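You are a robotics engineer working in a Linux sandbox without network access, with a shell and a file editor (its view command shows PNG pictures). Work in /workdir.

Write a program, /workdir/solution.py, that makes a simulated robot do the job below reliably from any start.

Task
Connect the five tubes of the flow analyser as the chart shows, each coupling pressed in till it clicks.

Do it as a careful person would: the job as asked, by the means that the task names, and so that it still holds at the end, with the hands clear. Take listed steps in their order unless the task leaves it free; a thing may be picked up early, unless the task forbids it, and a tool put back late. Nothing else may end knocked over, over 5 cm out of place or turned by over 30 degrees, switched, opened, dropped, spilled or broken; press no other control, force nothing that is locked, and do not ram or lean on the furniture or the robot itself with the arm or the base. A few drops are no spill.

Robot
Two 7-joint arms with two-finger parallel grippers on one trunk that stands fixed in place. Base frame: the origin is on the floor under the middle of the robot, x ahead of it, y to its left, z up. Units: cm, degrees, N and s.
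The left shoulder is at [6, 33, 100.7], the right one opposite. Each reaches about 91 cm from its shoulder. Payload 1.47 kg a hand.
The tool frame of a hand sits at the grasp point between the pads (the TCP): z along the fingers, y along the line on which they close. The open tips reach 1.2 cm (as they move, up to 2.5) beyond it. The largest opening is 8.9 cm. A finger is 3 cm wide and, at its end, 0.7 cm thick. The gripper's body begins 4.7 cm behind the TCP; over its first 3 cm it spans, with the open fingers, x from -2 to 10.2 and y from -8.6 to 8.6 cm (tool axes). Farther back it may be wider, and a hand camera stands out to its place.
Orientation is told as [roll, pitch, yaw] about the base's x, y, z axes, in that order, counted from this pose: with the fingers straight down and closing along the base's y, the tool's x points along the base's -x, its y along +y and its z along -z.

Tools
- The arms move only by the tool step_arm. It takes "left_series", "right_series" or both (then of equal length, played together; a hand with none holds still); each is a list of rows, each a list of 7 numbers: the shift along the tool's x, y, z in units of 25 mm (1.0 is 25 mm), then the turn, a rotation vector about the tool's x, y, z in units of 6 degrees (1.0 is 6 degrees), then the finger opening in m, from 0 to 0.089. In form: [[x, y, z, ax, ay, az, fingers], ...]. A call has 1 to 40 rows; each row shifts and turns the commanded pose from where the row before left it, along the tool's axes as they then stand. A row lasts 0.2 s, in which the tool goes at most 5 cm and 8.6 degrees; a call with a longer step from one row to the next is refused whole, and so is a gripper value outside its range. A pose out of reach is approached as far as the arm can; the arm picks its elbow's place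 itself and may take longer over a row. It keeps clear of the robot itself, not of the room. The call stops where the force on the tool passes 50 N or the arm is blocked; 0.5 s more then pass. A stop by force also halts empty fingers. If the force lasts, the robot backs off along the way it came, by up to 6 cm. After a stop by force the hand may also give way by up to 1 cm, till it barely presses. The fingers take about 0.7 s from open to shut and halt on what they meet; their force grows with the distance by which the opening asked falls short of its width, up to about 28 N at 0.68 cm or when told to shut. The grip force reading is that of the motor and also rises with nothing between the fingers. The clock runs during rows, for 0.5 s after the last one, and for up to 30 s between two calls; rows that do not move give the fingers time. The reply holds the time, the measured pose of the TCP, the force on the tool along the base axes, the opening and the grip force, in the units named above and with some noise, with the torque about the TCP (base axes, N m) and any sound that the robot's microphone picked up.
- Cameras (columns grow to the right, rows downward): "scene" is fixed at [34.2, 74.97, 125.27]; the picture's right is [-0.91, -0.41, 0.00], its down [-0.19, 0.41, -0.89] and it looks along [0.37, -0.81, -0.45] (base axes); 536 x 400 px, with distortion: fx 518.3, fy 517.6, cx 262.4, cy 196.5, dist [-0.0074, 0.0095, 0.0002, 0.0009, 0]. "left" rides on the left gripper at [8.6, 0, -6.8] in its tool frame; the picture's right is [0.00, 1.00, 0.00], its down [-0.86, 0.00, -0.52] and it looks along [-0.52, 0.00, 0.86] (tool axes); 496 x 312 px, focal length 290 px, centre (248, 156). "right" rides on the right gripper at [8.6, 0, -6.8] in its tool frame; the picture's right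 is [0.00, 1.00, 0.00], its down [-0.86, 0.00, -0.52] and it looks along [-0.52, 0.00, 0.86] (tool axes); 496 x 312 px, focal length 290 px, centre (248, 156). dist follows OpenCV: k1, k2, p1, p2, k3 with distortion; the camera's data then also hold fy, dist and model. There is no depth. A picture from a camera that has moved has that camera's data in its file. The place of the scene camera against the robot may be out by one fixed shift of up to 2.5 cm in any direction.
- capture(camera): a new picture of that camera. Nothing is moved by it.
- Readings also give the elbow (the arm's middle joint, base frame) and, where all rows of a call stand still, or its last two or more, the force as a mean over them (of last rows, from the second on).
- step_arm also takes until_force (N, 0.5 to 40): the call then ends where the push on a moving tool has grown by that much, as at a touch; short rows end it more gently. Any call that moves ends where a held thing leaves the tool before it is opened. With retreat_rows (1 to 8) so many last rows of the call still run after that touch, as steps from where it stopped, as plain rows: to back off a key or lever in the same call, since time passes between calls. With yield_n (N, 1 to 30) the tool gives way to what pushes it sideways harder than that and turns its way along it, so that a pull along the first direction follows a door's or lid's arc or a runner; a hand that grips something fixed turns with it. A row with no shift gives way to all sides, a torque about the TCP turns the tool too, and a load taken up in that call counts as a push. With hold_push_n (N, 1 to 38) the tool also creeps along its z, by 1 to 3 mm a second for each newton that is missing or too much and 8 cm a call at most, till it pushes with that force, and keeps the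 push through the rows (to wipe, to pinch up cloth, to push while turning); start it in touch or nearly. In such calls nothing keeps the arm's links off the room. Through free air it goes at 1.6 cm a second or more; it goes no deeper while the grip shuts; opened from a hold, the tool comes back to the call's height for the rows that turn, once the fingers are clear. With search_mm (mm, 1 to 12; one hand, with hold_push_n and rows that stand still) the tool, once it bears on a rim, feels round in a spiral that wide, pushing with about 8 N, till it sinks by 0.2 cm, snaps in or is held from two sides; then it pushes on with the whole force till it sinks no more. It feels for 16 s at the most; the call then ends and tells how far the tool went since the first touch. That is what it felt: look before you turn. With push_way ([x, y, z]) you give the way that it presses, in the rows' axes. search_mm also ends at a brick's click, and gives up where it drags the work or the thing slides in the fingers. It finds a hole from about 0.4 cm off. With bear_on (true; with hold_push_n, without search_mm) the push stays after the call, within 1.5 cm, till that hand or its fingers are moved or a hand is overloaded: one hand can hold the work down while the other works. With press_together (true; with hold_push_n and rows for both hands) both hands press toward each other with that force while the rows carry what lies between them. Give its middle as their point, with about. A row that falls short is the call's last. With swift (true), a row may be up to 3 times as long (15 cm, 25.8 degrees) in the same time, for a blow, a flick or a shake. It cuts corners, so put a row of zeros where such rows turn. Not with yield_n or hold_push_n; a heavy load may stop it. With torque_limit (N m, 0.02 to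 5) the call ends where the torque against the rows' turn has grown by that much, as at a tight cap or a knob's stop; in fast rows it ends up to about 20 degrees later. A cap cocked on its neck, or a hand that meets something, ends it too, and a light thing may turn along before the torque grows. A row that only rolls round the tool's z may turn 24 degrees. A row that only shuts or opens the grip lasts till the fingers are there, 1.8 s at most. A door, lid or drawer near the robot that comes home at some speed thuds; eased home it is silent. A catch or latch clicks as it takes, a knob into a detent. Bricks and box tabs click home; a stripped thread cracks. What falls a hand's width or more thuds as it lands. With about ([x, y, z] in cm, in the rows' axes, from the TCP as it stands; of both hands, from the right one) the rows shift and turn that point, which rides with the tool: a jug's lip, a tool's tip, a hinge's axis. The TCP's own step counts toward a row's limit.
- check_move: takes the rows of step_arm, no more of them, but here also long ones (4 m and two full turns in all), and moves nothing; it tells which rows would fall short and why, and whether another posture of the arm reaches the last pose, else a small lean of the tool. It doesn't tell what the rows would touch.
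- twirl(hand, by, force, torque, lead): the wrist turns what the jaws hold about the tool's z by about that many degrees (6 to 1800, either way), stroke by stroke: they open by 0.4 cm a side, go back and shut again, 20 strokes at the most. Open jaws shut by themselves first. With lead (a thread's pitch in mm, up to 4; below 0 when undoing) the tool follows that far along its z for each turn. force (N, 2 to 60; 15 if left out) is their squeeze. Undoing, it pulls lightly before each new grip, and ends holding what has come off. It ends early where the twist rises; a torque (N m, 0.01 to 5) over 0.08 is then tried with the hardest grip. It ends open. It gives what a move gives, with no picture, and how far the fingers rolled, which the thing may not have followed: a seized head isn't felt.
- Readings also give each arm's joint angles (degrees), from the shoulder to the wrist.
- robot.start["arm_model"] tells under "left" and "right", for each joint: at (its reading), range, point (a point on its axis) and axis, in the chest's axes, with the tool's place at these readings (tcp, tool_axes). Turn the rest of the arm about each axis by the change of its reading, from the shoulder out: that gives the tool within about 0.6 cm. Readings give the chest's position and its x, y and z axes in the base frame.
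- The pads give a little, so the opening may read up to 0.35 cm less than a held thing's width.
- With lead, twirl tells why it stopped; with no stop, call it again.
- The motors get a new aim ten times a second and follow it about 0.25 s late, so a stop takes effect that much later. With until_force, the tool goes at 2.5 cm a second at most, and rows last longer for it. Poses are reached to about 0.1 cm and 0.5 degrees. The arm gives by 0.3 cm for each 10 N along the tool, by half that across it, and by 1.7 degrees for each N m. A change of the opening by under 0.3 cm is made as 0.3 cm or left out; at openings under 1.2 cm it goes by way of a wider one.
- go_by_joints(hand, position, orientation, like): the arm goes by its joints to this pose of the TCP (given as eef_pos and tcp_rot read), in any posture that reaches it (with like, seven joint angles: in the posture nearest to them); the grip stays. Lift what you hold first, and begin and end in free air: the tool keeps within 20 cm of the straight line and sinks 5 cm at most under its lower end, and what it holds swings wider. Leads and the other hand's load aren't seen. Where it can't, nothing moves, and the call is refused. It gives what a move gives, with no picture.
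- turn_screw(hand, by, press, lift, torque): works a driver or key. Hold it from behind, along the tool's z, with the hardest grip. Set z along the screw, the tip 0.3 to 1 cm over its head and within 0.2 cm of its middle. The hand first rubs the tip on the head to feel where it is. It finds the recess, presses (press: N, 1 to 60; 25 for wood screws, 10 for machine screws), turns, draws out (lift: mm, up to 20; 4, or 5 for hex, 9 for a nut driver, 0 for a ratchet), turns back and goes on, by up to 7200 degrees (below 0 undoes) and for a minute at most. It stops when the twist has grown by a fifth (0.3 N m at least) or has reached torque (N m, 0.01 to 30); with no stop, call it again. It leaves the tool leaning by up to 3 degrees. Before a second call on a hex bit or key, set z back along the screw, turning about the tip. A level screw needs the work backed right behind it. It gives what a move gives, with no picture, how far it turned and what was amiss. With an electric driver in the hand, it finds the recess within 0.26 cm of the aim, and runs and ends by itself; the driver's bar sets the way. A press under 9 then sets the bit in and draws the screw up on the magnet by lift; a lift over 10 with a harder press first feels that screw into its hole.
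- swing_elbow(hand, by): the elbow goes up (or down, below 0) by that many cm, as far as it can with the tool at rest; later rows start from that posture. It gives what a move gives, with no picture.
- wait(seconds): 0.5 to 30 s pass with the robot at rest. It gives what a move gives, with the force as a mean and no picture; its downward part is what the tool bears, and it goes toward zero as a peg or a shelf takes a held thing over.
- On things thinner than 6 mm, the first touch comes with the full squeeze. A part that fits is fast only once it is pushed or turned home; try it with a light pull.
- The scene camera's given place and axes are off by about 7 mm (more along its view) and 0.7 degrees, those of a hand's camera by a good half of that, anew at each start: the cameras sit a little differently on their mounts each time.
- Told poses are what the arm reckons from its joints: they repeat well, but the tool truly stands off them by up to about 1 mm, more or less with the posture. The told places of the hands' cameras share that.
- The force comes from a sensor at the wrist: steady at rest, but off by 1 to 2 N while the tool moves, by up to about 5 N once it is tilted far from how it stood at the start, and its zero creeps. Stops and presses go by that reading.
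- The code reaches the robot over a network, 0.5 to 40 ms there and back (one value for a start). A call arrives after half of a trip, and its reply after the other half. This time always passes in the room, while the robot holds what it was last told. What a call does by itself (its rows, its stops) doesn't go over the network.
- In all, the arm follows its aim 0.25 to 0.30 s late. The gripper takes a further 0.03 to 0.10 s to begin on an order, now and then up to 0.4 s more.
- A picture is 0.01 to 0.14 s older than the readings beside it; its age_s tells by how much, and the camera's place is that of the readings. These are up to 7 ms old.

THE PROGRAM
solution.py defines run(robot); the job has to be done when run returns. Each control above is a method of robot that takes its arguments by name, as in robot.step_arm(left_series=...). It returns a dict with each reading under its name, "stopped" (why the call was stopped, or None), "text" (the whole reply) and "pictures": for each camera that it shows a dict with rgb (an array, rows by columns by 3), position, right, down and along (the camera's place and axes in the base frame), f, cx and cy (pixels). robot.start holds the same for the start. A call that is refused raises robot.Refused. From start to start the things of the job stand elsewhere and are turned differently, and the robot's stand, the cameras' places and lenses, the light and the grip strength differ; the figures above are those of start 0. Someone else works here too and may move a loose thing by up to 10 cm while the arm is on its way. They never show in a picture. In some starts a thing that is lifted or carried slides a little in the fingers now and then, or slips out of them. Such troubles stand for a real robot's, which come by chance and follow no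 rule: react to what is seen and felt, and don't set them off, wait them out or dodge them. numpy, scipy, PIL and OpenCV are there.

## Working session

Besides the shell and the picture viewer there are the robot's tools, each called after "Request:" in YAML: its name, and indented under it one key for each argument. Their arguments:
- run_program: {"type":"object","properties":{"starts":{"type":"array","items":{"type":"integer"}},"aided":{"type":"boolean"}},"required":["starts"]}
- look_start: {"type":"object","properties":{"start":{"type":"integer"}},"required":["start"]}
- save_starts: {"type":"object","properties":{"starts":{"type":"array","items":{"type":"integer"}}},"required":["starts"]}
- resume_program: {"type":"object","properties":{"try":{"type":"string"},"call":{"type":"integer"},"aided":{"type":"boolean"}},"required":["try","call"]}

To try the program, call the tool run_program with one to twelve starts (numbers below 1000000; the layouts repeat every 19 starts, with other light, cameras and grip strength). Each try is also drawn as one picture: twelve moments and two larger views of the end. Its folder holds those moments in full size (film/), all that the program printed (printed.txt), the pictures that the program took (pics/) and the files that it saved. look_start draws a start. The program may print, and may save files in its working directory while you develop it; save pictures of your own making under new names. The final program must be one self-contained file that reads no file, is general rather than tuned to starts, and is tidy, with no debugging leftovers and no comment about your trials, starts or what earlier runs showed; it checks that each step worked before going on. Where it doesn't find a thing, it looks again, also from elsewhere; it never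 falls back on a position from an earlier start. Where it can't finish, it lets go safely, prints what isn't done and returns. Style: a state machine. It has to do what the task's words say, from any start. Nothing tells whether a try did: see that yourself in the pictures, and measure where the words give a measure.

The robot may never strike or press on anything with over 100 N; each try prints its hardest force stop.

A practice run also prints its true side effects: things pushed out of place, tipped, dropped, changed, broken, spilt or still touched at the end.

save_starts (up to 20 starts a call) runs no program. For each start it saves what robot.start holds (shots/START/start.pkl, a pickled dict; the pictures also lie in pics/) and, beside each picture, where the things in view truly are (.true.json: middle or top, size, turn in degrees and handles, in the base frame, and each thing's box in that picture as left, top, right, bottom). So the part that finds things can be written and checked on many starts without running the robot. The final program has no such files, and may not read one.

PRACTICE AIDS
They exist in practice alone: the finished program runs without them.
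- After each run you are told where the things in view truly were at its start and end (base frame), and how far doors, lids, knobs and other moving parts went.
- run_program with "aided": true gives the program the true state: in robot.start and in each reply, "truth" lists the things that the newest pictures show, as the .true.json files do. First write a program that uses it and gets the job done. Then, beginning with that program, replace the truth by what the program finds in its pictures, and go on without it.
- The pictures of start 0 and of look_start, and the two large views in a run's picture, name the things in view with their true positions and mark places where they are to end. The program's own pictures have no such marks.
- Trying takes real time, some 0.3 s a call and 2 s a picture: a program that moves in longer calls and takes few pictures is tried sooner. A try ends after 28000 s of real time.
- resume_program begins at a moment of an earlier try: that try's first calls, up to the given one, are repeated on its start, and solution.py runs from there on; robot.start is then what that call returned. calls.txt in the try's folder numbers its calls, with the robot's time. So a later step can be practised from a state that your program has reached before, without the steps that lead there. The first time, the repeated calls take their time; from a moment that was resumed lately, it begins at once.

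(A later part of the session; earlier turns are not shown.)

```bash
cd /workdir && sed -n 1,330p src/60_job.py
```

```text
# ---------------------------------------------------------------- the job

class Job:
    """The state machine. Each state is a method that does one step, checks it, and gives the next state."""

    # Eyes and targets on the analyser's left side, measured from the middle of its ports.
    SURVEY = [((2, 10, 39), (5, 18, -5)), ((14, 20, 34), (9, 22, -5)),
              ((8, 36, 34), (7, 25, -5)), ((-7, 27, 35), (1, 23, -5))]
    FRONT_SURVEY = [((-11, 20, 31), (-8, 18, -5)), ((-7, 6, 32), (-8, 10, -5))]
    CLOSE_LOOK = (2, 4, 27), (0, 3, 0)
    CHART_LOOK = (5, 5, 33), (26, 3, 1)
    STAND_OFF, HOVER, CLEAR_HEIGHT, TETHER, SWEEP = 13.0, 4.0, 12.0, 21.0, 1.1
    WIDE_GAPE, NARROW_GAPE = 4.2, 2.3
    # In fingers that slant far from its axis, a coupling turns while it is pressed in.
    SLANT_COST = (-0.45, 0.15, 0.55, 0.75, 0.85, 1.05), (0.8, 0, 0, 0.3, 3, 5)
    GUARD, HARD_TAKE, MOST_SETBACKS = 7.0, 15.0, 16

    def __init__(self, robot):
        self.rig = Rig(robot)
        self.random = self.rig.random
        self.analyser = self.chart = self.hold = self.load = None
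        self.seated, self.tubes, self.tried_points = {}, {}, []
        self.first_views, self.views, self.grips, self.rounds = [], [], [], 0
        self.coupling = self.far_end = self.rider = self.carrier = None
        self.strand, self.tried_grips, self.tried_ways, self.given_up = np.zeros((0, 3)), [], [], []
        self.spare_end, self.look_further = False, True
        self.setbacks = 0

    def run(self):
        state = self.find_analyser
        while state:
            try:
                state = state()
            except (Setback, self.rig.robot.Refused, ValueError, IndexError) as setback:
                print(f"Setback: {setback}.")
                self.setbacks += 1
                state = self.recover

    # ---- what is known

    def port(self, number):
        return self.analyser.to_base(PORTS[number])

    def open_ports(self, colour):
        return [number for number in self.chart[colour] if number not in self.seated]

    def port_of(self, colour, hand):
        """The number of that port of this colour which is on the hand's side."""
        return max(self.chart[colour], key=lambda number: SIDE[hand] * PORTS[number, 1])

    def seated_middle(self, number):
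        return self.port(number) + (TIP_OFFSET - SEATED_DEPTH) * UP

    def note_seated(self, number, colour):
        self.seated[number] = colour
        self.rig.room.put(f"port {number}", (-0.7, -0.7, -BODY_HALF), (0.7, 0.7, BODY_HALF), self.seated_middle(number))

    def note_open(self, number):
        del self.seated[number], self.rig.room.boxes[f"port {number}"]

    def note_loose_things(self):
        """Tells the rig of the plugged tubes' loops and of the tube that a hand has."""
        balls = [np.zeros((0, 4))]
        balls += [np.insert(tube.points[::4], 3, 0.5, axis=1) for c, tube in self.tubes.items() if not self.open_ports(c)]
        self.rig.loops = np.vstack(balls)
        if self.hold:
            tool = self.rig.pose(self.hold.hand)
            plugged = [self.seated_middle(n) for n in self.chart[self.hold.colour] if n in self.seated]
            for end in self.hold.ends:
                known = [self.coupling[0]] if self.coupling and end is self.hold.ends[0] else plugged
                bottom, radius = (known[0], 2.5) if known else (self.hold.hanging(tool, end), 4.0)
                balls.append(string_of_balls(self.hold.joint(tool, end), bottom, radius))
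        self.rig.loose = np.vstack(balls)

    def look(self, hand, eye, target, scatter=3.0):
        """A view by this hand from a place on its own side of the analyser, or None."""
        eye, target = self.analyser.to_base(np.array([eye, target]) * [1, SIDE[hand], 1])
        self.rig.shut(hand)
        view = self.rig.look_from(hand, eye, target, scatter)
        if view is None:
            self.rig.park(OTHER[hand])
            view = self.rig.look_from(hand, eye, target, 2 * scatter)
        return view

    def look_at_port(self, number):
        """Close views of this port by the hand on its side."""
        hand, views = hand_for(number), []
        self.rig.park(OTHER[hand])
        for _ in range(3):
            views += filter(None, [self.rig.look_round(hand, self.seated_middle(number), 20, views)])
        return views

    # ---- states: looking

    def find_analyser(self):
        rig = self.rig
        rig.room.put("table", (45, -100, 0), (200, 100, 88))
        rig.fingers("left", 0)
        for y in (10, 0, 20, -8, 28):
            view = rig.look_from("left", np.array([63.0, y, 119]), np.array([67.0, y - 10, 78]))
            self.analyser = view and find_analyser(view)
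            if self.analyser:
                self.analyser.furnish(rig.room)
                put_chart(rig.room, self.analyser.to_base((23, 0, 7.5)), self.analyser.turn)
                self.first_views = [view]
                return self.calibrate
        print("Not done: the analyser can't be found, so no tube is connected.")
        return None

    def calibrate(self):
        for hand in HANDS[::-1]:
            self.first_views += filter(None, [self.look(hand, *self.CLOSE_LOOK), self.look(hand, *self.SURVEY[0])])
        self.analyser.calibrate(self.first_views)
        self.analyser.furnish(self.rig.room)
        return self.read_chart

    def read_chart(self):
        readings = []
        for attempt in range(8):
            view = self.look(HANDS[attempt % 2], *self.CHART_LOOK, scatter=2.0 + attempt)
            readings += filter(None, [view and read_chart(view)])
            if len(readings) > 1 and readings[-1][0] == readings[-2][0]:
                self.chart, middle, turn = readings[-1]
                put_chart(self.rig.room, middle, turn)
                return self.survey
        print("Not done: the chart can't be read, so no tube is connected.")
        return None

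    def survey(self):
        """Looks over the whole table: traces the tubes, and sees whether the plugged couplings are still in."""
        places = self.SURVEY + self.FRONT_SURVEY * self.look_further
        views = [view for hand in HANDS for place in places if (view := self.look(hand, *place))]
        self.look_further = False
        if self.first_views:
            self.analyser.calibrate(self.first_views + views)
            self.analyser.furnish(self.rig.room)
            self.first_views = []
        low, high = self.analyser.middle + [(-22, -52, TABLE_LEVEL + 0.1), (34, 52, 13)]
        self.tubes = {colour: Tube(views, colour, self.rig.room, low, high) for colour in COLOURS}
        self.note_loose_things()
        for number, colour in list(self.seated.items()):
            top = self.port(number) + 2.2 * UP
            if not shows_coupling(views, colour, top) and not shows_coupling(views + self.look_at_port(number), colour, top):
                self.note_open(number)
        if len(self.seated) == len(PORTS):
            return self.finish
        return self.unplug if any(len(self.open_ports(colour)) == 1 for colour in COLOURS) else self.pinch

    # ---- states: picking a tube up

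    def burden(self, tube):
        """A cost for doing this tube now: high if others are in its way, low if it is in theirs."""
        cost = 0.0
        for other in self.tubes.values():
            if other is not tube and self.open_ports(other.colour):
                cost += min(12, np.interp(tube.rises_over(other), [-0.3, 0.3], [8, 1]).sum())
                cost += 12 * any(other.distance(self.port(number)) < 1.6 for number in self.chart[tube.colour])
        u, v, _ = self.analyser.to_local(tube.course).T
        return cost - 6 * min(1, np.mean((u > -3) & (np.abs(v) < 21)) * 4) - 10 * (tube.colour == self.rider)

    def pinch_options(self, tube):
        """The pinches on this tube that an arm can make: cost, hand, posture at the stand-off, pinch."""
        rig = self.rig
        clutter = np.vstack([other.balls() for other in self.tubes.values() if other is not tube])
        found = [pinch for spot in tube.spots() for pinch in pinches(spot, clutter, rig.room, rig.arms.values())]
        for pinch in found:
            pinch.cost += 3 * sum(norm(pinch.spot.point - point) < 1.5 for point in self.tried_points)
            if tube.colour == self.rider:
                pinch.cost += 0.3 * min(12, self.tubes[self.carrier].gap(pinch.spot.point))
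        found = sorted(found, key=lambda pinch: pinch.cost)[:500]
        if not found:
            return []
        poses = tuple(np.array(part) for part in zip(*(pinch.pose for pinch in found)))
        costs, options = np.array([pinch.cost for pinch in found]), []
        for hand in HANDS:
            arm = rig.arms[hand]
            q, index = arm.postures(*poses)
            if not len(q):
                continue
            back, made = arm.follow(q, backed(pick(poses, index), self.STAND_OFF), 2)
            gap = np.minimum(rig.link_gap(hand, q), rig.room_gaps(hand, back[:, -1], self.NARROW_GAPE).min(axis=1))
            cost = costs[index] + 4 * np.maximum(arm.strain(q), arm.strain(back[:, -1])) + np.maximum(0, 4 - gap)
            best = [i for i in np.argsort(cost) if made[i] and gap[i] > 2 and Arm.plain(back[i, -1])][:4]
            options += [(cost[i], hand, back[i, -1], found[index[i]]) for i in best]
        return options

    def pinch(self):
        """Takes the next tube between the finger tips of one hand."""
        rig, options = self.rig, []
        tubes = [(self.burden(tube), tube) for colour, tube in self.tubes.items() if self.open_ports(colour) and len(tube.course)]
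        for burden, tube in sorted(tubes, key=lambda pair: pair[0]):
            if not options or burden + 1 < min(option[0] for option in options):
                options += [(burden + cost, *rest) for cost, *rest in self.pinch_options(tube)]
        for _, hand, posture, pinch in sorted(options, key=lambda option: option[0])[:6]:
            rig.park(OTHER[hand])
            rig.fingers(hand, pinch.spot.opening)
            if rig.travel(hand, posture):
                break
        else:
            raise Setback("no loose tube is seen where a hand can take it")
        self.tried_points.append(pinch.spot.point)
        try:
            self.close_on(hand, pinch)
        except Setback:
            rig.let_go(hand, pinch.spot.opening)
            raise
        self.hold, self.far_end, self.rider = pinch.hold(hand), pinch.spot.far_end, None
        self.spare_end = len(self.hold.ends) > 1
        return self.lift

    def close_on(self, hand, pinch):
        rig, colour = self.rig, pinch.spot.colour
        if not rig.glide({hand: backed(pinch.pose, 6)}):
            raise Setback(f"the {hand} hand doesn't get over the {colour} tube")
        offset = pinch.offset(rig.look(hand))
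        if offset is None:
            raise Setback(f"the {colour} tube is no longer where it was seen")
        pose = pinch.pose[0] + offset, pinch.pose[1]
        if not rig.glide({hand: backed(pose, 1.0)}, step=0.6, until_force=4):
            raise Setback(f"the {hand} hand met something over the {colour} tube")
        if not rig.glide({hand: backed(pose, -0.35 * pinch.shallow)}, step=0.15, until_force=2.5):
            rig.glide({hand: backed(rig.pose(hand), 0.05)})
        rig.fingers(hand, 0)
        if not 0.15 < rig.width(hand) < pinch.spot.widest:
            raise Setback(f"the {hand} hand closed on nothing, or on more than the {colour} tube")

    def unplug(self):
        """Takes a tube that has only one end plugged by that end, and draws it out to begin anew."""
        rig = self.rig
        number, colour = next((n, c) for n, c in self.seated.items() if self.open_ports(c))
        hand, middle = hand_for(number), self.seated_middle(number)
        (_, frame), _ = oriented(self.look_at_port(number), colour, (middle, frame_from(-UP, X)))
        slants, turns = self.random.uniform(-0.45, 1.0, 120), np.pi * self.random.integers(2, size=120)
        grips = grip_pose(upright(self.port(number), -SEATED_DEPTH, np.full(120, bearing(frame[:, 0]))), slants, turns)
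        self.note_open(number)
        q, index = rig.arms[hand].postures(*grips)
        back, made = rig.arms[hand].follow(q, backed(pick(grips, index), self.STAND_OFF), 2)
        cost = np.where(made & Arm.plain(back[:, -1]), self.seat_cost(hand, q) + np.abs(slants[index] - 0.4), np.inf)
        self.note_seated(number, colour)
        rig.fingers(hand, self.NARROW_GAPE + 0.4)
        choice = next((index[i] for i in np.argsort(cost)[:5] if cost[i] < np.inf and rig.travel(hand, back[i, -1])), None)
        if choice is None:
            raise Setback(f"the {hand} hand has no way to the coupling in port {number + 1}")
        pos, frame = pick(grips, choice)
        rig.glide({hand: backed((pos, frame), 6)}, until_force=self.GUARD)
        if rig.glide({hand: (pos + self.analyser.offset(rig.look(hand)), frame)}, step=0.6, until_force=4):
            rig.fingers(hand, 0)
        if not 1.3 < rig.width(hand) < 1.65:
            rig.let_go(hand, self.NARROW_GAPE + 0.4)
            raise Setback(f"the {hand} hand doesn't get hold of the coupling in port {number + 1}")
        pos, frame = rig.pose(hand)
        self.hold = Load(hand, colour, (pos, frame), (middle, frame @ about(Y, -slants[choice]) @ about(UP, turns[choice]))).hold()
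        self.note_open(number)
        rig.glide({hand: (pos + 2.5 * UP, frame)}, step=0.3, until_force=30)
        self.far_end, self.spare_end = middle, False
        return self.lift

    # ---- states: letting a tube hang

    def holding_poses(self, hold, places, most_tilt=1.0):
        """Poses of the holding hand, rolled and leaning at random, that hold the tube at these places; and their rolls."""
        count, arm, (_, frame) = len(places), self.rig.arms[hold.hand], self.rig.pose(hold.hand)
        tilt = self.random.uniform(0, most_tilt, (count, 1))
        fingers = np.sin(tilt) * heading(bearing(places - arm.shoulder) + self.random.normal(0, 0.5, count)) - np.cos(tilt) * UP
        rolls = arm.roll_sense * (self.random.uniform(arm.low[6], arm.high[6], count) - self.rig.joints(hold.hand)[0, 6])
        frames = tipping(frame[:, 2], fingers) @ frame @ about(UP, rolls)
        return (places - apply(frames, hold.point), frames), rolls

    def exchange_places(self, hold, count):
        """Places, drawn at random, from which the tube may hang between the arms."""
        height = Hold.SAG * hold.longest + self.CLEAR_HEIGHT
        return self.analyser.to_base(self.random.uniform((-9, -22, height - 6), (8, 22, height + 10), (count, 3)))

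    def exposure(self, hold, tools, first=None):
        """A cost for holding the tube at these poses: low if its ends hang over the analyser, clear of the plugged tubes
        and near the port of the free hand, and don't leave the hand upward. first is where the first end hangs, if known.
        """
        places = [hold.hanging(tools, end) for end in hold.ends]
        u, v, w = np.moveaxis(self.analyser.to_local(np.array(places if first is None else [first, *places[1:]])), -1, 0)
        aim = 0.6 * PORTS[self.port_of(hold.colour, OTHER[hold.hand]), 1]
        cost = 0.1 * np.abs(u) + 0.4 * np.maximum(0, np.abs(u) - 4) + 0.5 * np.maximum(0, self.CLEAR_HEIGHT - w)
        way, length = hold.ends[0]
        toppling = np.interp(apply(tools[1], way)[..., 2], [-0.2, 0.4, 0.9], [0, 0.7, 4]) * np.interp(length, [8, 16], [0, 1])
        return cost.sum(axis=0) + 0.06 * np.abs(v[0] - aim) + toppling

    def check_hold(self):
        if self.rig.width(self.hold.hand) < (1.2 if self.hold.load else 0.12):
            raise Setback(f"the {self.hold.colour} tube slipped out of the {self.hold.hand} hand")

    def move_hold(self, goal, roll, hanging=True):
        """Moves the holding hand: smoothly if the tube hangs free, and else slowly, feeling for whatever holds it back."""
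        hand, manner = self.hold.hand, {"step": 2.6, "eased": True} if hanging else {"until_force": self.GUARD}
        arrived = self.rig.glide({hand: goal}, {hand: roll}, **manner)
        self.check_hold()
        if not arrived:
            raise Setback(f"the {self.hold.colour} tube, or the arm that holds it, was held back")

    def lift(self):
        """Peels the tube off what it lies on."""
        rig, hold = self.rig, self.hold
        self.move_hold(backed(rig.pose(hold.hand), 4), 0.0, hanging=False)
        peak = 0.5 * (hold.place(rig.pose(hold.hand)) + self.far_end)
        peak[2] = self.analyser.middle[2] + Hold.SAG * hold.longest + self.CLEAR_HEIGHT
        shifts = self.random.normal(0, 1, (600, 3)) * self.random.uniform(0, 12, (600, 1)) * [1, 1, 0.5]
        poses, rolls = self.holding_poses(hold, peak + shifts)
        _, cost = rig.glides(hold.hand, poses, rolls, count=10)
        cost += 0.3 * norm(shifts) + 0.6 * np.maximum(0, -shifts[:, 2]) + np.abs(rolls)
        cost += 0.6 * np.maximum(0, -3 - self.analyser.to_local(peak + shifts)[:, 0])
        if cost.min() == np.inf:
            raise Setback(f"the {hold.hand} hand can't lift the {hold.colour} tube")
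        self.move_hold(pick(poses, cost.argmin()), rolls[cost.argmin()], hanging=False)
        others = [tube for colour, tube in self.tubes.items() if colour != hold.colour and self.open_ports(colour)]
        return self.sway if any(tube.gap(self.tubes[hold.colour].course) < 7 for tube in others) else self.dangle

    def sway(self):
        """Moves the lifted tube to and fro before the free hand's camera: another tube that moves as well hangs on it."""
        rig, hold, hand = self.rig, self.hold, OTHER[self.hold.hand]
        place = hold.place(rig.pose(hold.hand))
        self.note_loose_things()
        rig.loose = np.vstack([rig.loose, string_of_balls(place, place - (place[2] - self.analyser.middle[2]) * UP, 12)])
        rig.shut(hand)
        view = rig.look_round(hand, place - Hold.SAG * hold.longest * UP, 36, [])
        riders = [colour for colour in COLOURS if colour != hold.colour and self.open_ports(colour) and view]
        for _ in range(3):
            if not riders:
                break
            pos, frame = rig.pose(hold.hand)
            shifts = 4 * unit(self.random.normal(0, 1, (80, 3)))
```

```bash
cd /workdir && sed -n 330,580p src/60_job.py
```

```text
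            shifts = 4 * unit(self.random.normal(0, 1, (80, 3)))
            goals = pos + shifts, np.tile(frame, (len(shifts), 1, 1))
            cost = rig.glides(hold.hand, goals, count=2)[1] - np.abs(shifts @ view.axes[:, 0])
            cost += 0.3 * norm(hold.place(goals) - place - (2, 0, 1))
            self.move_hold(pick(goals, cost.argmin()) if cost.min() < np.inf else (pos, frame), 0.0, hanging=False)
            view, before = rig.look(hand), view
            riders = [colour for colour in riders if has_moved(before, view, colour, hold.colour, place - 5 * UP)]
        rig.park(hand)
        if not riders:
            return self.dangle
        self.rider, self.carrier = riders[0], hold.colour
        raise Setback(f"the {self.rider} tube hangs on the {hold.colour} one")

    def dangling(self, hold, alone=True):
        """A move that lets the tube hang well between the arms: its postures, its goal and its roll. None if there is none."""
        poses, rolls = self.holding_poses(hold, self.exchange_places(hold, 4000), 1.15)
        rough = self.exposure(hold, poses) + 0.3 * np.abs(rolls) + 2 * poses[1][:, 2, 2]
        best = np.argsort(rough + self.rig.arms[hold.hand].awkwardness(*poses))[:500]
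        way, cost = self.rig.glides(hold.hand, pick(poses, best), rolls[best], count=10, alone=alone)
        cost += rough[best] + 0.4 * np.abs(way[:, -1, 6])
        choice = best[cost.argmin()]
        return (way[cost.argmin()], pick(poses, choice), rolls[choice]) if cost.min() < np.inf else None

    def dangle(self):
        """Brings the tube, hanging, to where both hands can work on it."""
        plan = self.dangling(self.hold)
        if plan is None:
            raise Setback(f"the {self.hold.hand} hand can't bring the {self.hold.colour} tube over the analyser")
        self.move_hold(*plan[1:])
        self.coupling, self.rounds, self.tried_grips, self.given_up = None, 0, [], []
        return self.inspect

    # ---- states: taking a hanging coupling

    def inspect(self):
        """Both hands look at the hanging coupling that is to be taken next."""
        rig, hold, hand = self.rig, self.hold, OTHER[self.hold.hand]
        self.note_loose_things()
        rig.shut(hand)
        tool, fresh = rig.pose(hold.hand), self.coupling is None
        guess = target = hold.hanging(tool, hold.ends[0]) if fresh else self.coupling[0]
        leeway = 8 + 0.45 * hold.ends[0][1]
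        span = np.minimum(leeway, [13, 13, 22])
        self.views, found = [], None
        for attempt, rise in enumerate((0, 7, -7, 12, 0, 0)):
            self.views += filter(None, [rig.look_round(hand, target, 27 if fresh and not found else 21, self.views)])
            if attempt == 0:
                continue
            if attempt == 1:
                self.views.insert(0, rig.look(hold.hand))
            if attempt == 3:
                del self.views[1:2]  # The coupling may still have been swinging in the first view.
            seen = find_couplings(self.views, hold.colour, guess - span, guess + span)
            seen = [f for f in seen if norm(f[0][0] - hold.place(tool)) > 3.3 and norm(f[0][0] - guess) < leeway]
            seen = [f for f in seen if all(norm(f[0][0] - place) > 2.5 for place in self.given_up)]
            found = min(seen, key=lambda f: norm(f[0][0] - guess) - 6 * f[2], default=None)
            coupling, sureness, support = found or ((guess + rise * UP, None), 0, 0)
            target = coupling[0]
            if support > (2.4 if attempt < 5 else 1.9) and (attempt > 3 or sureness > 1) and attempt > fresh:
                self.coupling, self.given_up = coupling, []
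                return self.trace if fresh else self.present
        self.check_hold()
        if self.spare_end:
            return self.change_ends
        raise Setback(f"no {hold.colour} coupling is seen hanging from the {hold.hand} hand")

    def trace(self):
        """Traces the tube where it leaves the hanging coupling, so that the fingers can keep clear of it."""
        rig, hold, (middle, frame) = self.rig, self.hold, self.coupling
        tool = rig.pose(hold.hand)
        hold.ends.sort(key=lambda end: norm(hold.hanging(tool, end) - middle))
        low, high = hold.place(tool) + [(-15, -15, 0), (15, 15, 8)]
        low[2] = self.analyser.middle[2] + 6
        strand = (Tube(self.views, hold.colour, rig.room, low, high).points - middle) @ frame
        self.strand = strand[(norm(strand) > 2.6) & (norm(strand) < 10) & (norm(strand - (hold.place(tool) - middle) @ frame) > 2)]
        return self.present

    def change_ends(self):
        """Turns to the other end of a pinched tube."""
        self.hold.ends.reverse()
        self.given_up = [self.coupling[0]] if self.coupling else []
        self.coupling, self.rounds, self.tried_grips, self.spare_end = None, 0, [], False
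        return self.inspect

    def seat_cost(self, hand, q):
        """A cost for each posture in which the hand seats a coupling and leaves it; infinite without room for that."""
        rig, arm = self.rig, self.rig.arms[hand]
        back, made = arm.follow(q, backed(arm.forward(q)[:2], 6), 2)
        gap, back_gap = (rig.room_gaps(hand, posture, self.NARROW_GAPE).min(axis=1) for posture in (q, back[:, -1]))
        link_gap = np.minimum(rig.link_gap(hand, q), rig.link_gap(hand, back[:, -1]))
        cost = 4 * arm.strain(q) + 4 * np.maximum(0, 0.5 - gap) + np.maximum(0, 4 - link_gap)
        cost += np.interp(q[:, 5], [-0.3, 0.35], [2, 0]) + np.interp(q[:, 3], [0.75, 1.2], [7, 0])
        return np.where(made & (gap > 0.1) & (back_gap > 1) & (link_gap > 1.8), cost, np.inf)

    @staticmethod
    def spigot_cost(ways):
        """A cost for seating a coupling with its spigot heading these ways: high if the tube leaves along the row."""
        return 1.5 * np.sin(ways) ** 2 + 1.2 * (1 - np.cos(ways))

    def grip_cost(self, slants, turns):
        """A cost for each grip on the hanging coupling: high if its tube gets into the fingers, or if one like it has failed."""
        pos, frame = grip_pose((np.zeros(3), np.eye(3)), slants, turns)
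        gaps = finger_gap(np.einsum("gpi,gij->gpj", self.strand - pos[:, None], frame), self.WIDE_GAPE)
        cost = np.interp(np.sort(np.insert(gaps, [0, 0], 9, axis=1))[:, 1], [-0.5, 0.2, 1.2], [10, 3, 0])
        return cost + sum(3 * np.exp(-8 * (slants - slant) ** 2) * (np.cos(turns - turn) > 0) for slant, turn in self.tried_grips)

    def seatings(self):
        """The grips with which the free hand can serve its port: slants, turns, ways of the spigot, and costs."""
        hand, count = OTHER[self.hold.hand], 24
        number = self.port_of(self.hold.colour, hand)
        slants, ways = np.meshgrid(np.linspace(-0.45, 1.05, 16), np.arange(count) * 2 * np.pi / count, indexing="ij")
        seats = grip_pose(upright(self.port(number), -SEATED_DEPTH, ways.ravel()), slants.ravel(), 0.0)
        q, index = self.rig.arms[hand].postures(*seats)
        cost = np.full(ways.size, np.inf)
        if len(q):
            np.minimum.at(cost, index, self.seat_cost(hand, q))
        cost = cost.reshape(ways.shape) + np.interp(slants, *self.SLANT_COST)
        turns, slants = np.repeat([0, np.pi], len(cost)), np.tile(slants[:, 0], 2)
        cost = np.vstack([cost, np.roll(cost, count // 2, axis=1)]) + self.spigot_cost(ways[0])
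        cost += self.grip_cost(slants, turns)[:, None]
        fit = np.flatnonzero(cost.min(axis=1) < cost.min() + 7)
        if not len(fit):
            raise Setback(f"the {hand} hand has no room at port {number + 1}")
        return np.column_stack([slants, turns, ways[0, cost.argmin(axis=1)], cost.min(axis=1)])[fit]

    def takes(self, couplings, holder, seatings):
        """For each hanging coupling, posture of the holding arm and seating, ways for the free hand to take it.

        Gives their costs, and for each the index of its coupling, the posture that it begins in, the slant and the turn.
        """
        rig, hold, hand = self.rig, self.hold, OTHER[self.hold.hand]
        arm, (slants, turns, ways, cost) = rig.arms[hand], seatings.T
        skews = np.clip(self.random.normal(0, 0.12, len(turns)), -0.25, 0.25)
        grips = grip_pose(couplings, slants, turns + skews)
        q, index = arm.postures(*grips)
        if not len(q):
            return np.array([np.inf]), [0], q, slants, turns
        cost = (cost + 2 * np.abs(skews) + 0.4 * arm.awkwardness(*grips))[index]
        slants, turns, ways, couplings = slants[index], (turns + skews)[index], ways[index], pick(couplings, index)
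        back, out = arm.follow(q, backed(pick(grips, index), self.STAND_OFF), 2)
        way = np.concatenate([q[:, None], back, arm.plainer(back[:, -1])[:, None]], axis=1)
        cost += 4 * arm.strain(way).max(axis=1) + np.abs(way[:, -1] - way[:, -2]).max(axis=1)

        tools = pick(rig.arms[hold.hand].forward(holder), index)
        spigots = couplings[0] + 2.5 * couplings[1][:, :, 0]
        tube = np.concatenate([np.linspace(spigots, hold.joint(tools, hold.ends[0]), 10, axis=1), hold.strands(tools)[:, 10:]], axis=1)
        centres, radii = rig.balls(hold.hand, holder)
        room, apart, untouched = np.min([[rig.room.gaps(*balls).min(axis=1), gap_between(balls, (centres[index], radii)),
                                          np.minimum(gap_between(balls, (tube, np.zeros(tube.shape[1]))), rig.loops_gap(balls))]
                                         for k in range(4) for balls in [rig.balls(hand, way[:, k], self.WIDE_GAPE)]], axis=0)
        cost += np.maximum(0, 4 - room) + np.maximum(0, 4 - apart) + 2 * np.maximum(0, 1.5 - untouched)
        if hold.load:
            hover = grip_pose(upright(self.port(self.port_of(hold.colour, hand)), self.HOVER, ways), slants, turns)
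            forth, over = arm.follow(q, hover, 6, arm.rolls_to(q, hover[1]))
            cost += np.where(over, 0.4 * np.abs(forth[:, -1] - q).max(axis=1), 4)
        cost[~(out & Arm.plain(way[:, -1]) & (room > 1.6) & (apart > 1.6))] = np.inf
        return cost, index, way[:, -1], slants, turns

    def presentation(self, seatings):
        """The best move of the holding hand that lets the other take the coupling: cost, goal, roll, coupling's pose."""
        rig, hold, hand, count = self.rig, self.hold, OTHER[self.hold.hand], 20000
        tool, seatings, length = rig.pose(hold.hand), self.random.choice(seatings, count), hold.ends[0][1]
        poses, rolls = self.holding_poses(hold, self.exchange_places(hold, count), np.interp(length, [8, 16], [1.4, 1.15]))
        hung = hold.swung(self.coupling, tool, poses)
        costs = self.exposure(hold, poses, hung[0]) + 0.2 * np.abs(rolls) + 0.04 * norm(poses[0] - tool[0])
        doubt = 0.4 * norm(turn_between(self.coupling[1], hung[1])) + 1.5 * norm(poses[1][:, 2] - tool[1][2])
        costs += np.interp(length, [8, 16], [0.3, 1]) * doubt
        grips = grip_pose(hung, seatings[:, 0], seatings[:, 1])
        rough = costs + seatings[:, 3] + rig.arms[hold.hand].awkwardness(*poses) + rig.arms[hand].awkwardness(*backed(grips, 6))
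        rough += np.interp(norm(backed(poses, 20)[0] - backed(grips, 20)[0]), [15, 27], [12, 0])
        fit = np.argsort(rough)[:600]
        way, cost = rig.glides(hold.hand, pick(poses, fit), rolls[fit], count=10, alone=False)
        best = np.argsort(cost + rough[fit])[:300]
        fit, way, cost = fit[best], way[best], cost[best] + costs[fit[best]]
        taking, index, *_ = self.takes(pick(hung, fit), way[:, -1], seatings[fit])
        total = taking + cost[index]
        choice = fit[index[total.argmin()]]
        return total.min(), pick(poses, choice), rolls[choice], pick(hung, choice)

    def present(self):
        """Leaves the coupling as it hangs if the free hand can take it well, and else turns and moves it."""
        rig, hold, count = self.rig, self.hold, 150
        self.check_hold()
        self.rounds += 1
        seatings = self.seatings()
        copies = np.tile(self.coupling[0], (count, 1)), np.tile(self.coupling[1], (count, 1, 1))
        cost, _, postures, slants, turns = self.takes(copies, rig.joints(hold.hand, count), self.random.choice(seatings, count))
        stay = cost.min() + self.exposure(hold, rig.pose(hold.hand), self.coupling[0])
        self.grips = [(postures[i], slants[i], turns[i]) for i in np.argsort(cost)[:5] if cost[i] < np.inf]
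        if stay < 4 + 2.5 * self.rounds and self.rounds < 7:
            return self.take
        move, goal, roll, coupling = self.presentation(seatings) if self.rounds < 6 else (np.inf,) * 4
        if self.spare_end and (min(stay, move) > self.HARD_TAKE or self.rounds > 3):
            return self.change_ends
        if stay < move + 2 and self.rounds < 7:
            return self.take
        if move == np.inf:
            raise Setback(f"the {hold.colour} coupling can't be brought where it can be taken")
        self.make_way(goal, roll)
        self.move_hold(goal, roll)
        self.coupling = coupling
        return self.inspect

    def make_way(self, goal, roll):
        """Parks the free hand if it is near the way that the holding hand or its tube will go."""
        rig, hold = self.rig, self.hold
        way, _ = rig.arms[hold.hand].follow(rig.joints(hold.hand), goal, 10, roll)
        other, tube = rig.balls(OTHER[hold.hand]), hold.strands(rig.arms[hold.hand].forward(way[0]))
        gaps = gap_between(rig.balls(hold.hand, way[0]), other), gap_between((tube, np.full(tube.shape[1], 3.0)), other)
        if np.min(gaps) < 4:
            rig.park(OTHER[hold.hand])
        if rig.glides(hold.hand, pick(goal, None), roll, count=10)[1][0] == np.inf:
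            raise Setback(f"the {hold.hand} hand has no room to turn the {hold.colour} tube")

    def take(self):
        """The free hand takes the hanging coupling by its top end."""
        rig, hold, hand = self.rig, self.hold, OTHER[self.hold.hand]
        self.note_loose_things()
        rig.fingers(hand, self.WIDE_GAPE)
        grip = next((grip for posture, *grip in self.grips if rig.travel(hand, posture)), None)
        if grip is None:
            self.rounds += 1
            return self.inspect
        self.tried_grips.append(grip)
        planned = self.coupling
        if not rig.glide({hand: backed(grip_pose(planned, *grip), self.STAND_OFF)}):
            return self.try_again
        for distance, manner in ((5.0, {"step": 1.6}), (0.0, {"step": 1.0, "until_force": 5})):
            self.views.append(rig.look(hand))
            coupling, shares = fit_body(self.views, hold.colour, self.coupling, [0.7, 0.7, 0.7, 0.2, 0.2], slack=6.0)
            turned, _ = oriented(self.views, hold.colour, coupling)
            if shares[-1] < 0.45 or norm(turn_between(planned[1], turned[1])) > 0.85:
                return self.try_again
            self.coupling = between(coupling, turned, 0.5)
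            if not rig.glide({hand: backed(grip_pose(self.coupling, *grip), distance)}, **manner):
                return self.try_again
        rig.fingers(hand, 0)
        if not 1.3 < rig.width(hand) < 1.65:
            return self.try_again
        self.load, self.coupling, self.rounds = Load(hand, hold.colour, rig.pose(hand), self.coupling), None, 0
        return self.carry if hold.load else self.hand_over

    def try_again(self):
        """Draws back from a coupling that wasn't taken well, to look at it afresh."""
        self.rig.let_go(OTHER[self.hold.hand], self.WIDE_GAPE)
        self.check_hold()
        self.coupling = None
        self.rounds += 1
        return self.inspect

    def escort(self, way, anchor, tether):
```

```bash
cd /workdir && sed -n 580,800p src/60_job.py
```

```text
    def escort(self, way, anchor, tether):
        """A move of the holding hand that keeps it near the anchor while the other arm goes this way: cost, goal, roll."""
        rig, hold, count = self.rig, self.hold, 900
        rise = self.random.uniform(-0.1, 1.3, (count, 1))
        ways = np.cos(rise) * heading(self.random.uniform(-np.pi, np.pi, count)) + np.sin(rise) * UP
        places = anchor + ways * tether * self.random.uniform(0.7, 1.0, (count, 1))
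        poses, rolls = self.holding_poses(hold, places)
        mine, cost = rig.glides(hold.hand, poses, rolls, len(way), alone=False)
        others = [rig.balls(self.load.hand, q[None], self.NARROW_GAPE) for q in way]
        apart = np.min([gap_between(rig.balls(hold.hand, q), other) for q, other in zip(mine.swapaxes(0, 1), others)], axis=0)
        tube = np.linspace(anchor, places, 12, axis=1)[:, 3:]
        cost += 1.5 * np.maximum(0, 5 - apart) + np.maximum(0, 2 - gap_between((tube, np.zeros(9)), others[-1]))
        cost += 0.6 * np.abs(rolls) + 0.3 * np.maximum(0, -8 - self.analyser.to_local(places)[:, 0])
        loaded = rig.arms[self.load.hand].forward(np.vstack([rig.joints(self.load.hand), way]))[:2]
        holding = rig.arms[hold.hand].forward(np.insert(mine, 0, rig.joints(hold.hand), axis=1))[:2]
        cost += snagging(loaded, hold.place(holding)) + snagging(holding, self.load.hold().place(loaded))
        cost[apart < 1.2] = np.inf
        return cost.min(), pick(poses, cost.argmin()), rolls[cost.argmin()]

    def move_both(self, goals, rolls):
        """Moves the loaded hand and the one that has the tube's other end, slowly; and back, if something holds them."""
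        rig, hand, shares = self.rig, self.load.hand, np.linspace(0, 1, 30)
        starts = {h: rig.pose(h) for h in goals}
        arrived = rig.glide(goals, rolls, until_force=self.GUARD + 2)
        if rig.state["stopped"]:
            pos, frame = rig.pose(hand)
            way = [between(starts[hand], goals[hand], share, rolls[hand]) for share in shares]
            share = shares[np.argmin([norm(pose[0] - pos) + 10 * norm(turn_between(pose[1], frame)) for pose in way])]
            rig.glide(starts, {h: -share * roll for h, roll in rolls.items()}, until_force=2 * self.GUARD)
        self.check_load()
        return arrived

    def check_load(self):
        if self.rig.width(self.load.hand) < 1.2:
            raise Setback(f"the {self.load.colour} coupling slipped out of the {self.load.hand} hand")

    def hand_over(self):
        """The pinching hand lets go, so that the tube hangs from the coupling that was taken; a low one is raised first."""
        rig, old, new = self.rig, self.hold, self.load.hold()
        tether = norm(old.place(rig.pose(old.hand)) - new.place(rig.pose(new.hand))) - 4.5
        if tether > 8 and (plan := self.dangling(new, alone=False)):
            way, goal, roll = plan
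            cost, aside, twist = self.escort(way, new.place(goal), tether)
            if cost < np.inf:
                self.move_both({new.hand: goal, old.hand: aside}, {new.hand: roll, old.hand: twist})
        self.hold, self.load, self.spare_end = new, None, False
        rig.let_go(old.hand, 2.5)
        self.note_loose_things()
        rig.park(old.hand)
        return self.dangle

    # ---- states: plugging

    def approaches(self, start, ways):
        """Straight moves from the postures start that bring the load over its port, with its spigot heading these ways.

        Gives their goals, their rolls, the postures on the way and down into the port, and their costs.
        """
        rig, load, hand = self.rig, self.load, self.load.hand
        port = self.port(self.port_of(load.colour, hand))
        above, seats = (load.tool(upright(port, height, ways)) for height in (self.HOVER, -SEATED_DEPTH))
        rolls = rig.arms[hand].rolls_to(start, above[1])
        way, cost = rig.glides(hand, above, rolls, count=10, alone=not self.hold, start=start)
        down, made = rig.arms[hand].follow(way[:, -1], seats, 1)
        cost += self.seat_cost(hand, down[:, 0]) + self.spigot_cost(ways) + 0.3 * np.abs(rolls)
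        return above, rolls, np.concatenate([way, down], axis=1), np.where(made, cost, np.inf)

    def carry(self):
        """Brings the coupling upright over its port, while the other hand, if it has the other end, keeps near."""
        rig, hand, ways = self.rig, self.load.hand, np.linspace(-np.pi, np.pi, 48, endpoint=False)
        above, twists, way, cost = self.approaches(rig.joints(hand, len(ways)), ways)
        cost += sum(5 * np.maximum(0, np.cos(ways - tried)) for tried in self.tried_ways)
        port, plans = self.seated_middle(self.port_of(self.load.colour, hand)), []
        while len(plans) < 7 and cost.min() + 2 < min((plan[0] for plan in plans), default=np.inf):
            i = cost.argmin()
            goals, rolls, total = {hand: pick(above, i)}, {hand: twists[i]}, cost[i]
            if self.hold:
                extra, goals[self.hold.hand], rolls[self.hold.hand] = self.escort(way[i], port, self.TETHER)
                total += extra
            plans.append((total, ways[i], goals, rolls))
            cost[np.cos(ways - ways[i]) > 0.93] = np.inf
        total, chosen, goals, rolls = min(plans, key=lambda plan: plan[0], default=(np.inf,) * 4)
        if total == np.inf:
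            return self.ease
        if self.move_both(goals, rolls) if self.hold else rig.glide(goals, rolls, step=1.6, turn=0.1, eased=True):
            self.check_load()
            self.tried_ways = []
            return self.plug
        self.tried_ways.append(chosen)
        if len(self.tried_ways) > 3:
            raise Setback(f"the {hand} hand is held back on every way to its port")
        return self.carry if self.hold else self.ease

    def ease(self):
        """Brings the arms that have the tube into easier postures, from which there is a way to the port."""
        rig, own = self.rig, self.load.hold()
        self.rounds += 1
        if self.rounds > 4:
            raise Setback(f"the {own.hand} hand has no way to port {self.port_of(own.colour, own.hand) + 1}")
        rig.loose = rig.loops
        for hold, other in [(self.hold, own), (own, self.hold)] if self.hold else [(own, None)]:
            hand, arm, place = hold.hand, rig.arms[hold.hand], hold.place(rig.pose(hold.hand))
            anchor = other.place(rig.pose(other.hand)) if other else self.seated_middle(self.port_of(own.colour, OTHER[hand]))
            leash, places = max(self.TETHER + 2, norm(place - anchor)), place + self.random.normal(0, 6, (1200, 3))
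            places = places[norm(places - anchor) < leash - 2][:300]
            q, index = arm.postures(*self.holding_poses(hold, places, 0.9)[0])
            cost = 4 * arm.strain(q) + 0.3 * np.abs(q[:, 4:7:2]).sum(axis=1) + norm(q - rig.joints(hand))
            if hold is own:
                cost += np.minimum(20, self.approaches(q, self.random.uniform(-np.pi, np.pi, len(q)))[3])
            fit = np.flatnonzero((rig.gaps(hand, q).min(axis=1) > rig.MARGIN) & Arm.plain(q))
            any(rig.travel(hand, q[i], anchor, leash + 1) for i in fit[np.argsort(cost[fit])][:8])
        self.check_load()
        return self.carry

    def touch_down(self, place, way, depth):
        """Lowers the load's pin at this place till it touches, or is this deep. Tells whether it came near freely."""
        rig, load = self.rig, self.load
        near, low = (pick(load.tool(upright(place, height, way)), 0) for height in (0.9, -depth))
        free = rig.glide({load.hand: near}, step=0.6, until_force=5)
        if free:
            rig.glide({load.hand: low}, step=0.25, until_force=3)
        return free

    def clear_port(self, port, way, loops):
        """Runs the pin round the port, just over the panel, to push aside any tube that lies there."""
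        rig, hand = self.rig, self.load.hand
        start = max(self.random.uniform(-np.pi, np.pi, 6),
                    key=lambda angle: min([1.5] + [loop.distance(port + self.SWEEP * heading(angle)) for loop in loops]))
        circle = self.SWEEP * heading(start + np.linspace(0, 2.7 * np.pi, 24))
        if self.touch_down(port + circle[0], way, 0.4):
            pos, frame = rig.pose(hand)
            rig.play({hand: [(pos, frame)] + [(pos + 0.08 * UP + point - circle[0], frame) for point in circle]}, until_force=5)

    def plug(self):
        """Sets the pin on the port, feels it in, and presses till it clicks."""
        rig, load, hand = self.rig, self.load, self.load.hand
        number = self.port_of(load.colour, hand)
        loops = [tube for colour, tube in self.tubes.items() if not self.open_ports(colour)]
        for attempt in range(5):
            view = rig.look(hand)
            load.measure(view, self.random, 0.15 if attempt else 0.5)
            port = self.port(number) + self.analyser.offset(view)
            way = bearing(load.coupling(view.tool)[1][None, :, 0])
            if attempt or any(loop.distance(port) < 1.15 for loop in loops):
                self.clear_port(port, way, loops)
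            if self.touch_down(port, way, SEATED_DEPTH):
                clicked = rig.heard("snap")
                rig.still_rows(hand, 6, hold_push_n=37, push_way=(-UP @ rig.pose(hand)[1]).tolist(), search_mm=6 + attempt,
                               about=load.middle.tolist())
                if clicked or rig.heard("snap"):
                    self.note_seated(number, load.colour)
                    return self.leave
            self.check_load()
            pos, frame = rig.pose(hand)
            rig.glide({hand: (pos + 3 * UP, frame)}, step=0.3, until_force=20)
        raise Setback(f"the {load.colour} coupling doesn't click into port {number + 1}")

    def leave(self):
        """Lets the plugged coupling go; and makes room for the other hand, if that has one still."""
        rig, hand = self.rig, self.load.hand
        self.load = None
        rig.fingers(hand, self.NARROW_GAPE)
        rig.glide({hand: backed(rig.pose(hand), 3)}, step=0.8, until_force=5)
        rig.let_go(hand, self.NARROW_GAPE, 12)
        if not self.hold:
            return self.survey
        self.check_hold()
        self.note_loose_things()
        rig.park(hand)
        self.load, self.hold, self.rounds = self.hold.load, None, 0
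        return self.carry

    # ---- states: ending, well or badly

    def convey(self, hold, place):
        """Moves the holding hand near this place by the analyser, feeling its way. Tells whether it got there."""
        rig, hand, count = self.rig, hold.hand, 600
        shifts = self.random.normal(0, 1, (count, 3)) * self.random.uniform(0, 9, (count, 1))
        poses, rolls = self.holding_poses(hold, self.analyser.to_base(place + shifts))
        cost = rig.glides(hand, poses, rolls)[1] + 0.6 * norm(shifts) + 0.7 * np.abs(rolls)
        cost += 2 * (len(hold.ends) > 1) * apply(poses[1], min(hold.ends, key=lambda end: end[1])[0])[:, 0]
        best = cost.argmin()
        return cost[best] < np.inf and rig.glide({hand: pick(poses, best)}, {hand: rolls[best]}, until_force=self.GUARD)

    def lay_down(self, hold):
        """Lays the tube on the hand's own side of the table, from front to back; or lowers it where it is held back.

        Its short end trails, so that another tube that hangs on it comes to lie on top.
        """
        lane, height = 36 * SIDE[hold.hand], self.analyser.to_local(hold.place(self.rig.pose(hold.hand)))[2]
        length = Hold.SAG * hold.longest
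        places = (1, lane, max(height, length) + 4), (1, lane, length - 4), (19, lane, -2.5)
        if len(self.open_ports(hold.colour)) < 2 or not all(self.convey(hold, place) for place in places):
            u, v, _ = self.analyser.to_local(hold.place(self.rig.pose(hold.hand)))
            self.convey(hold, (max(u, 3), v, -2.5))

    def recover(self):
        """Puts down whatever is held, and takes stock afresh."""
        rig, holds = self.rig, [hold for hold in (self.load and self.load.hold(), self.hold) if hold]
        self.load = self.hold = self.coupling = None
        self.tried_ways, self.look_further = [], True
        last = next((hold for hold in holds[::-1] if rig.width(hold.hand) > 0.12), None)
        for hold in sorted(holds, key=lambda hold: hold is last):
            if hold is last:
                self.lay_down(hold)
            rig.empty(hold.hand)
        if self.setbacks > self.MOST_SETBACKS + 2:
            return None
        return self.finish if self.setbacks > self.MOST_SETBACKS else self.survey if self.chart else self.find_analyser

    def finish(self):
        undone = [c for c in COLOURS if not self.chart or self.open_ports(c)]
        print(f"Not done: tubes not fully connected: {', '.join(undone)}." if undone else "All five tubes are connected.")
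        for hand in HANDS:
            self.rig.park(hand)
        return None


def run(robot):
    Job(robot).run()
```

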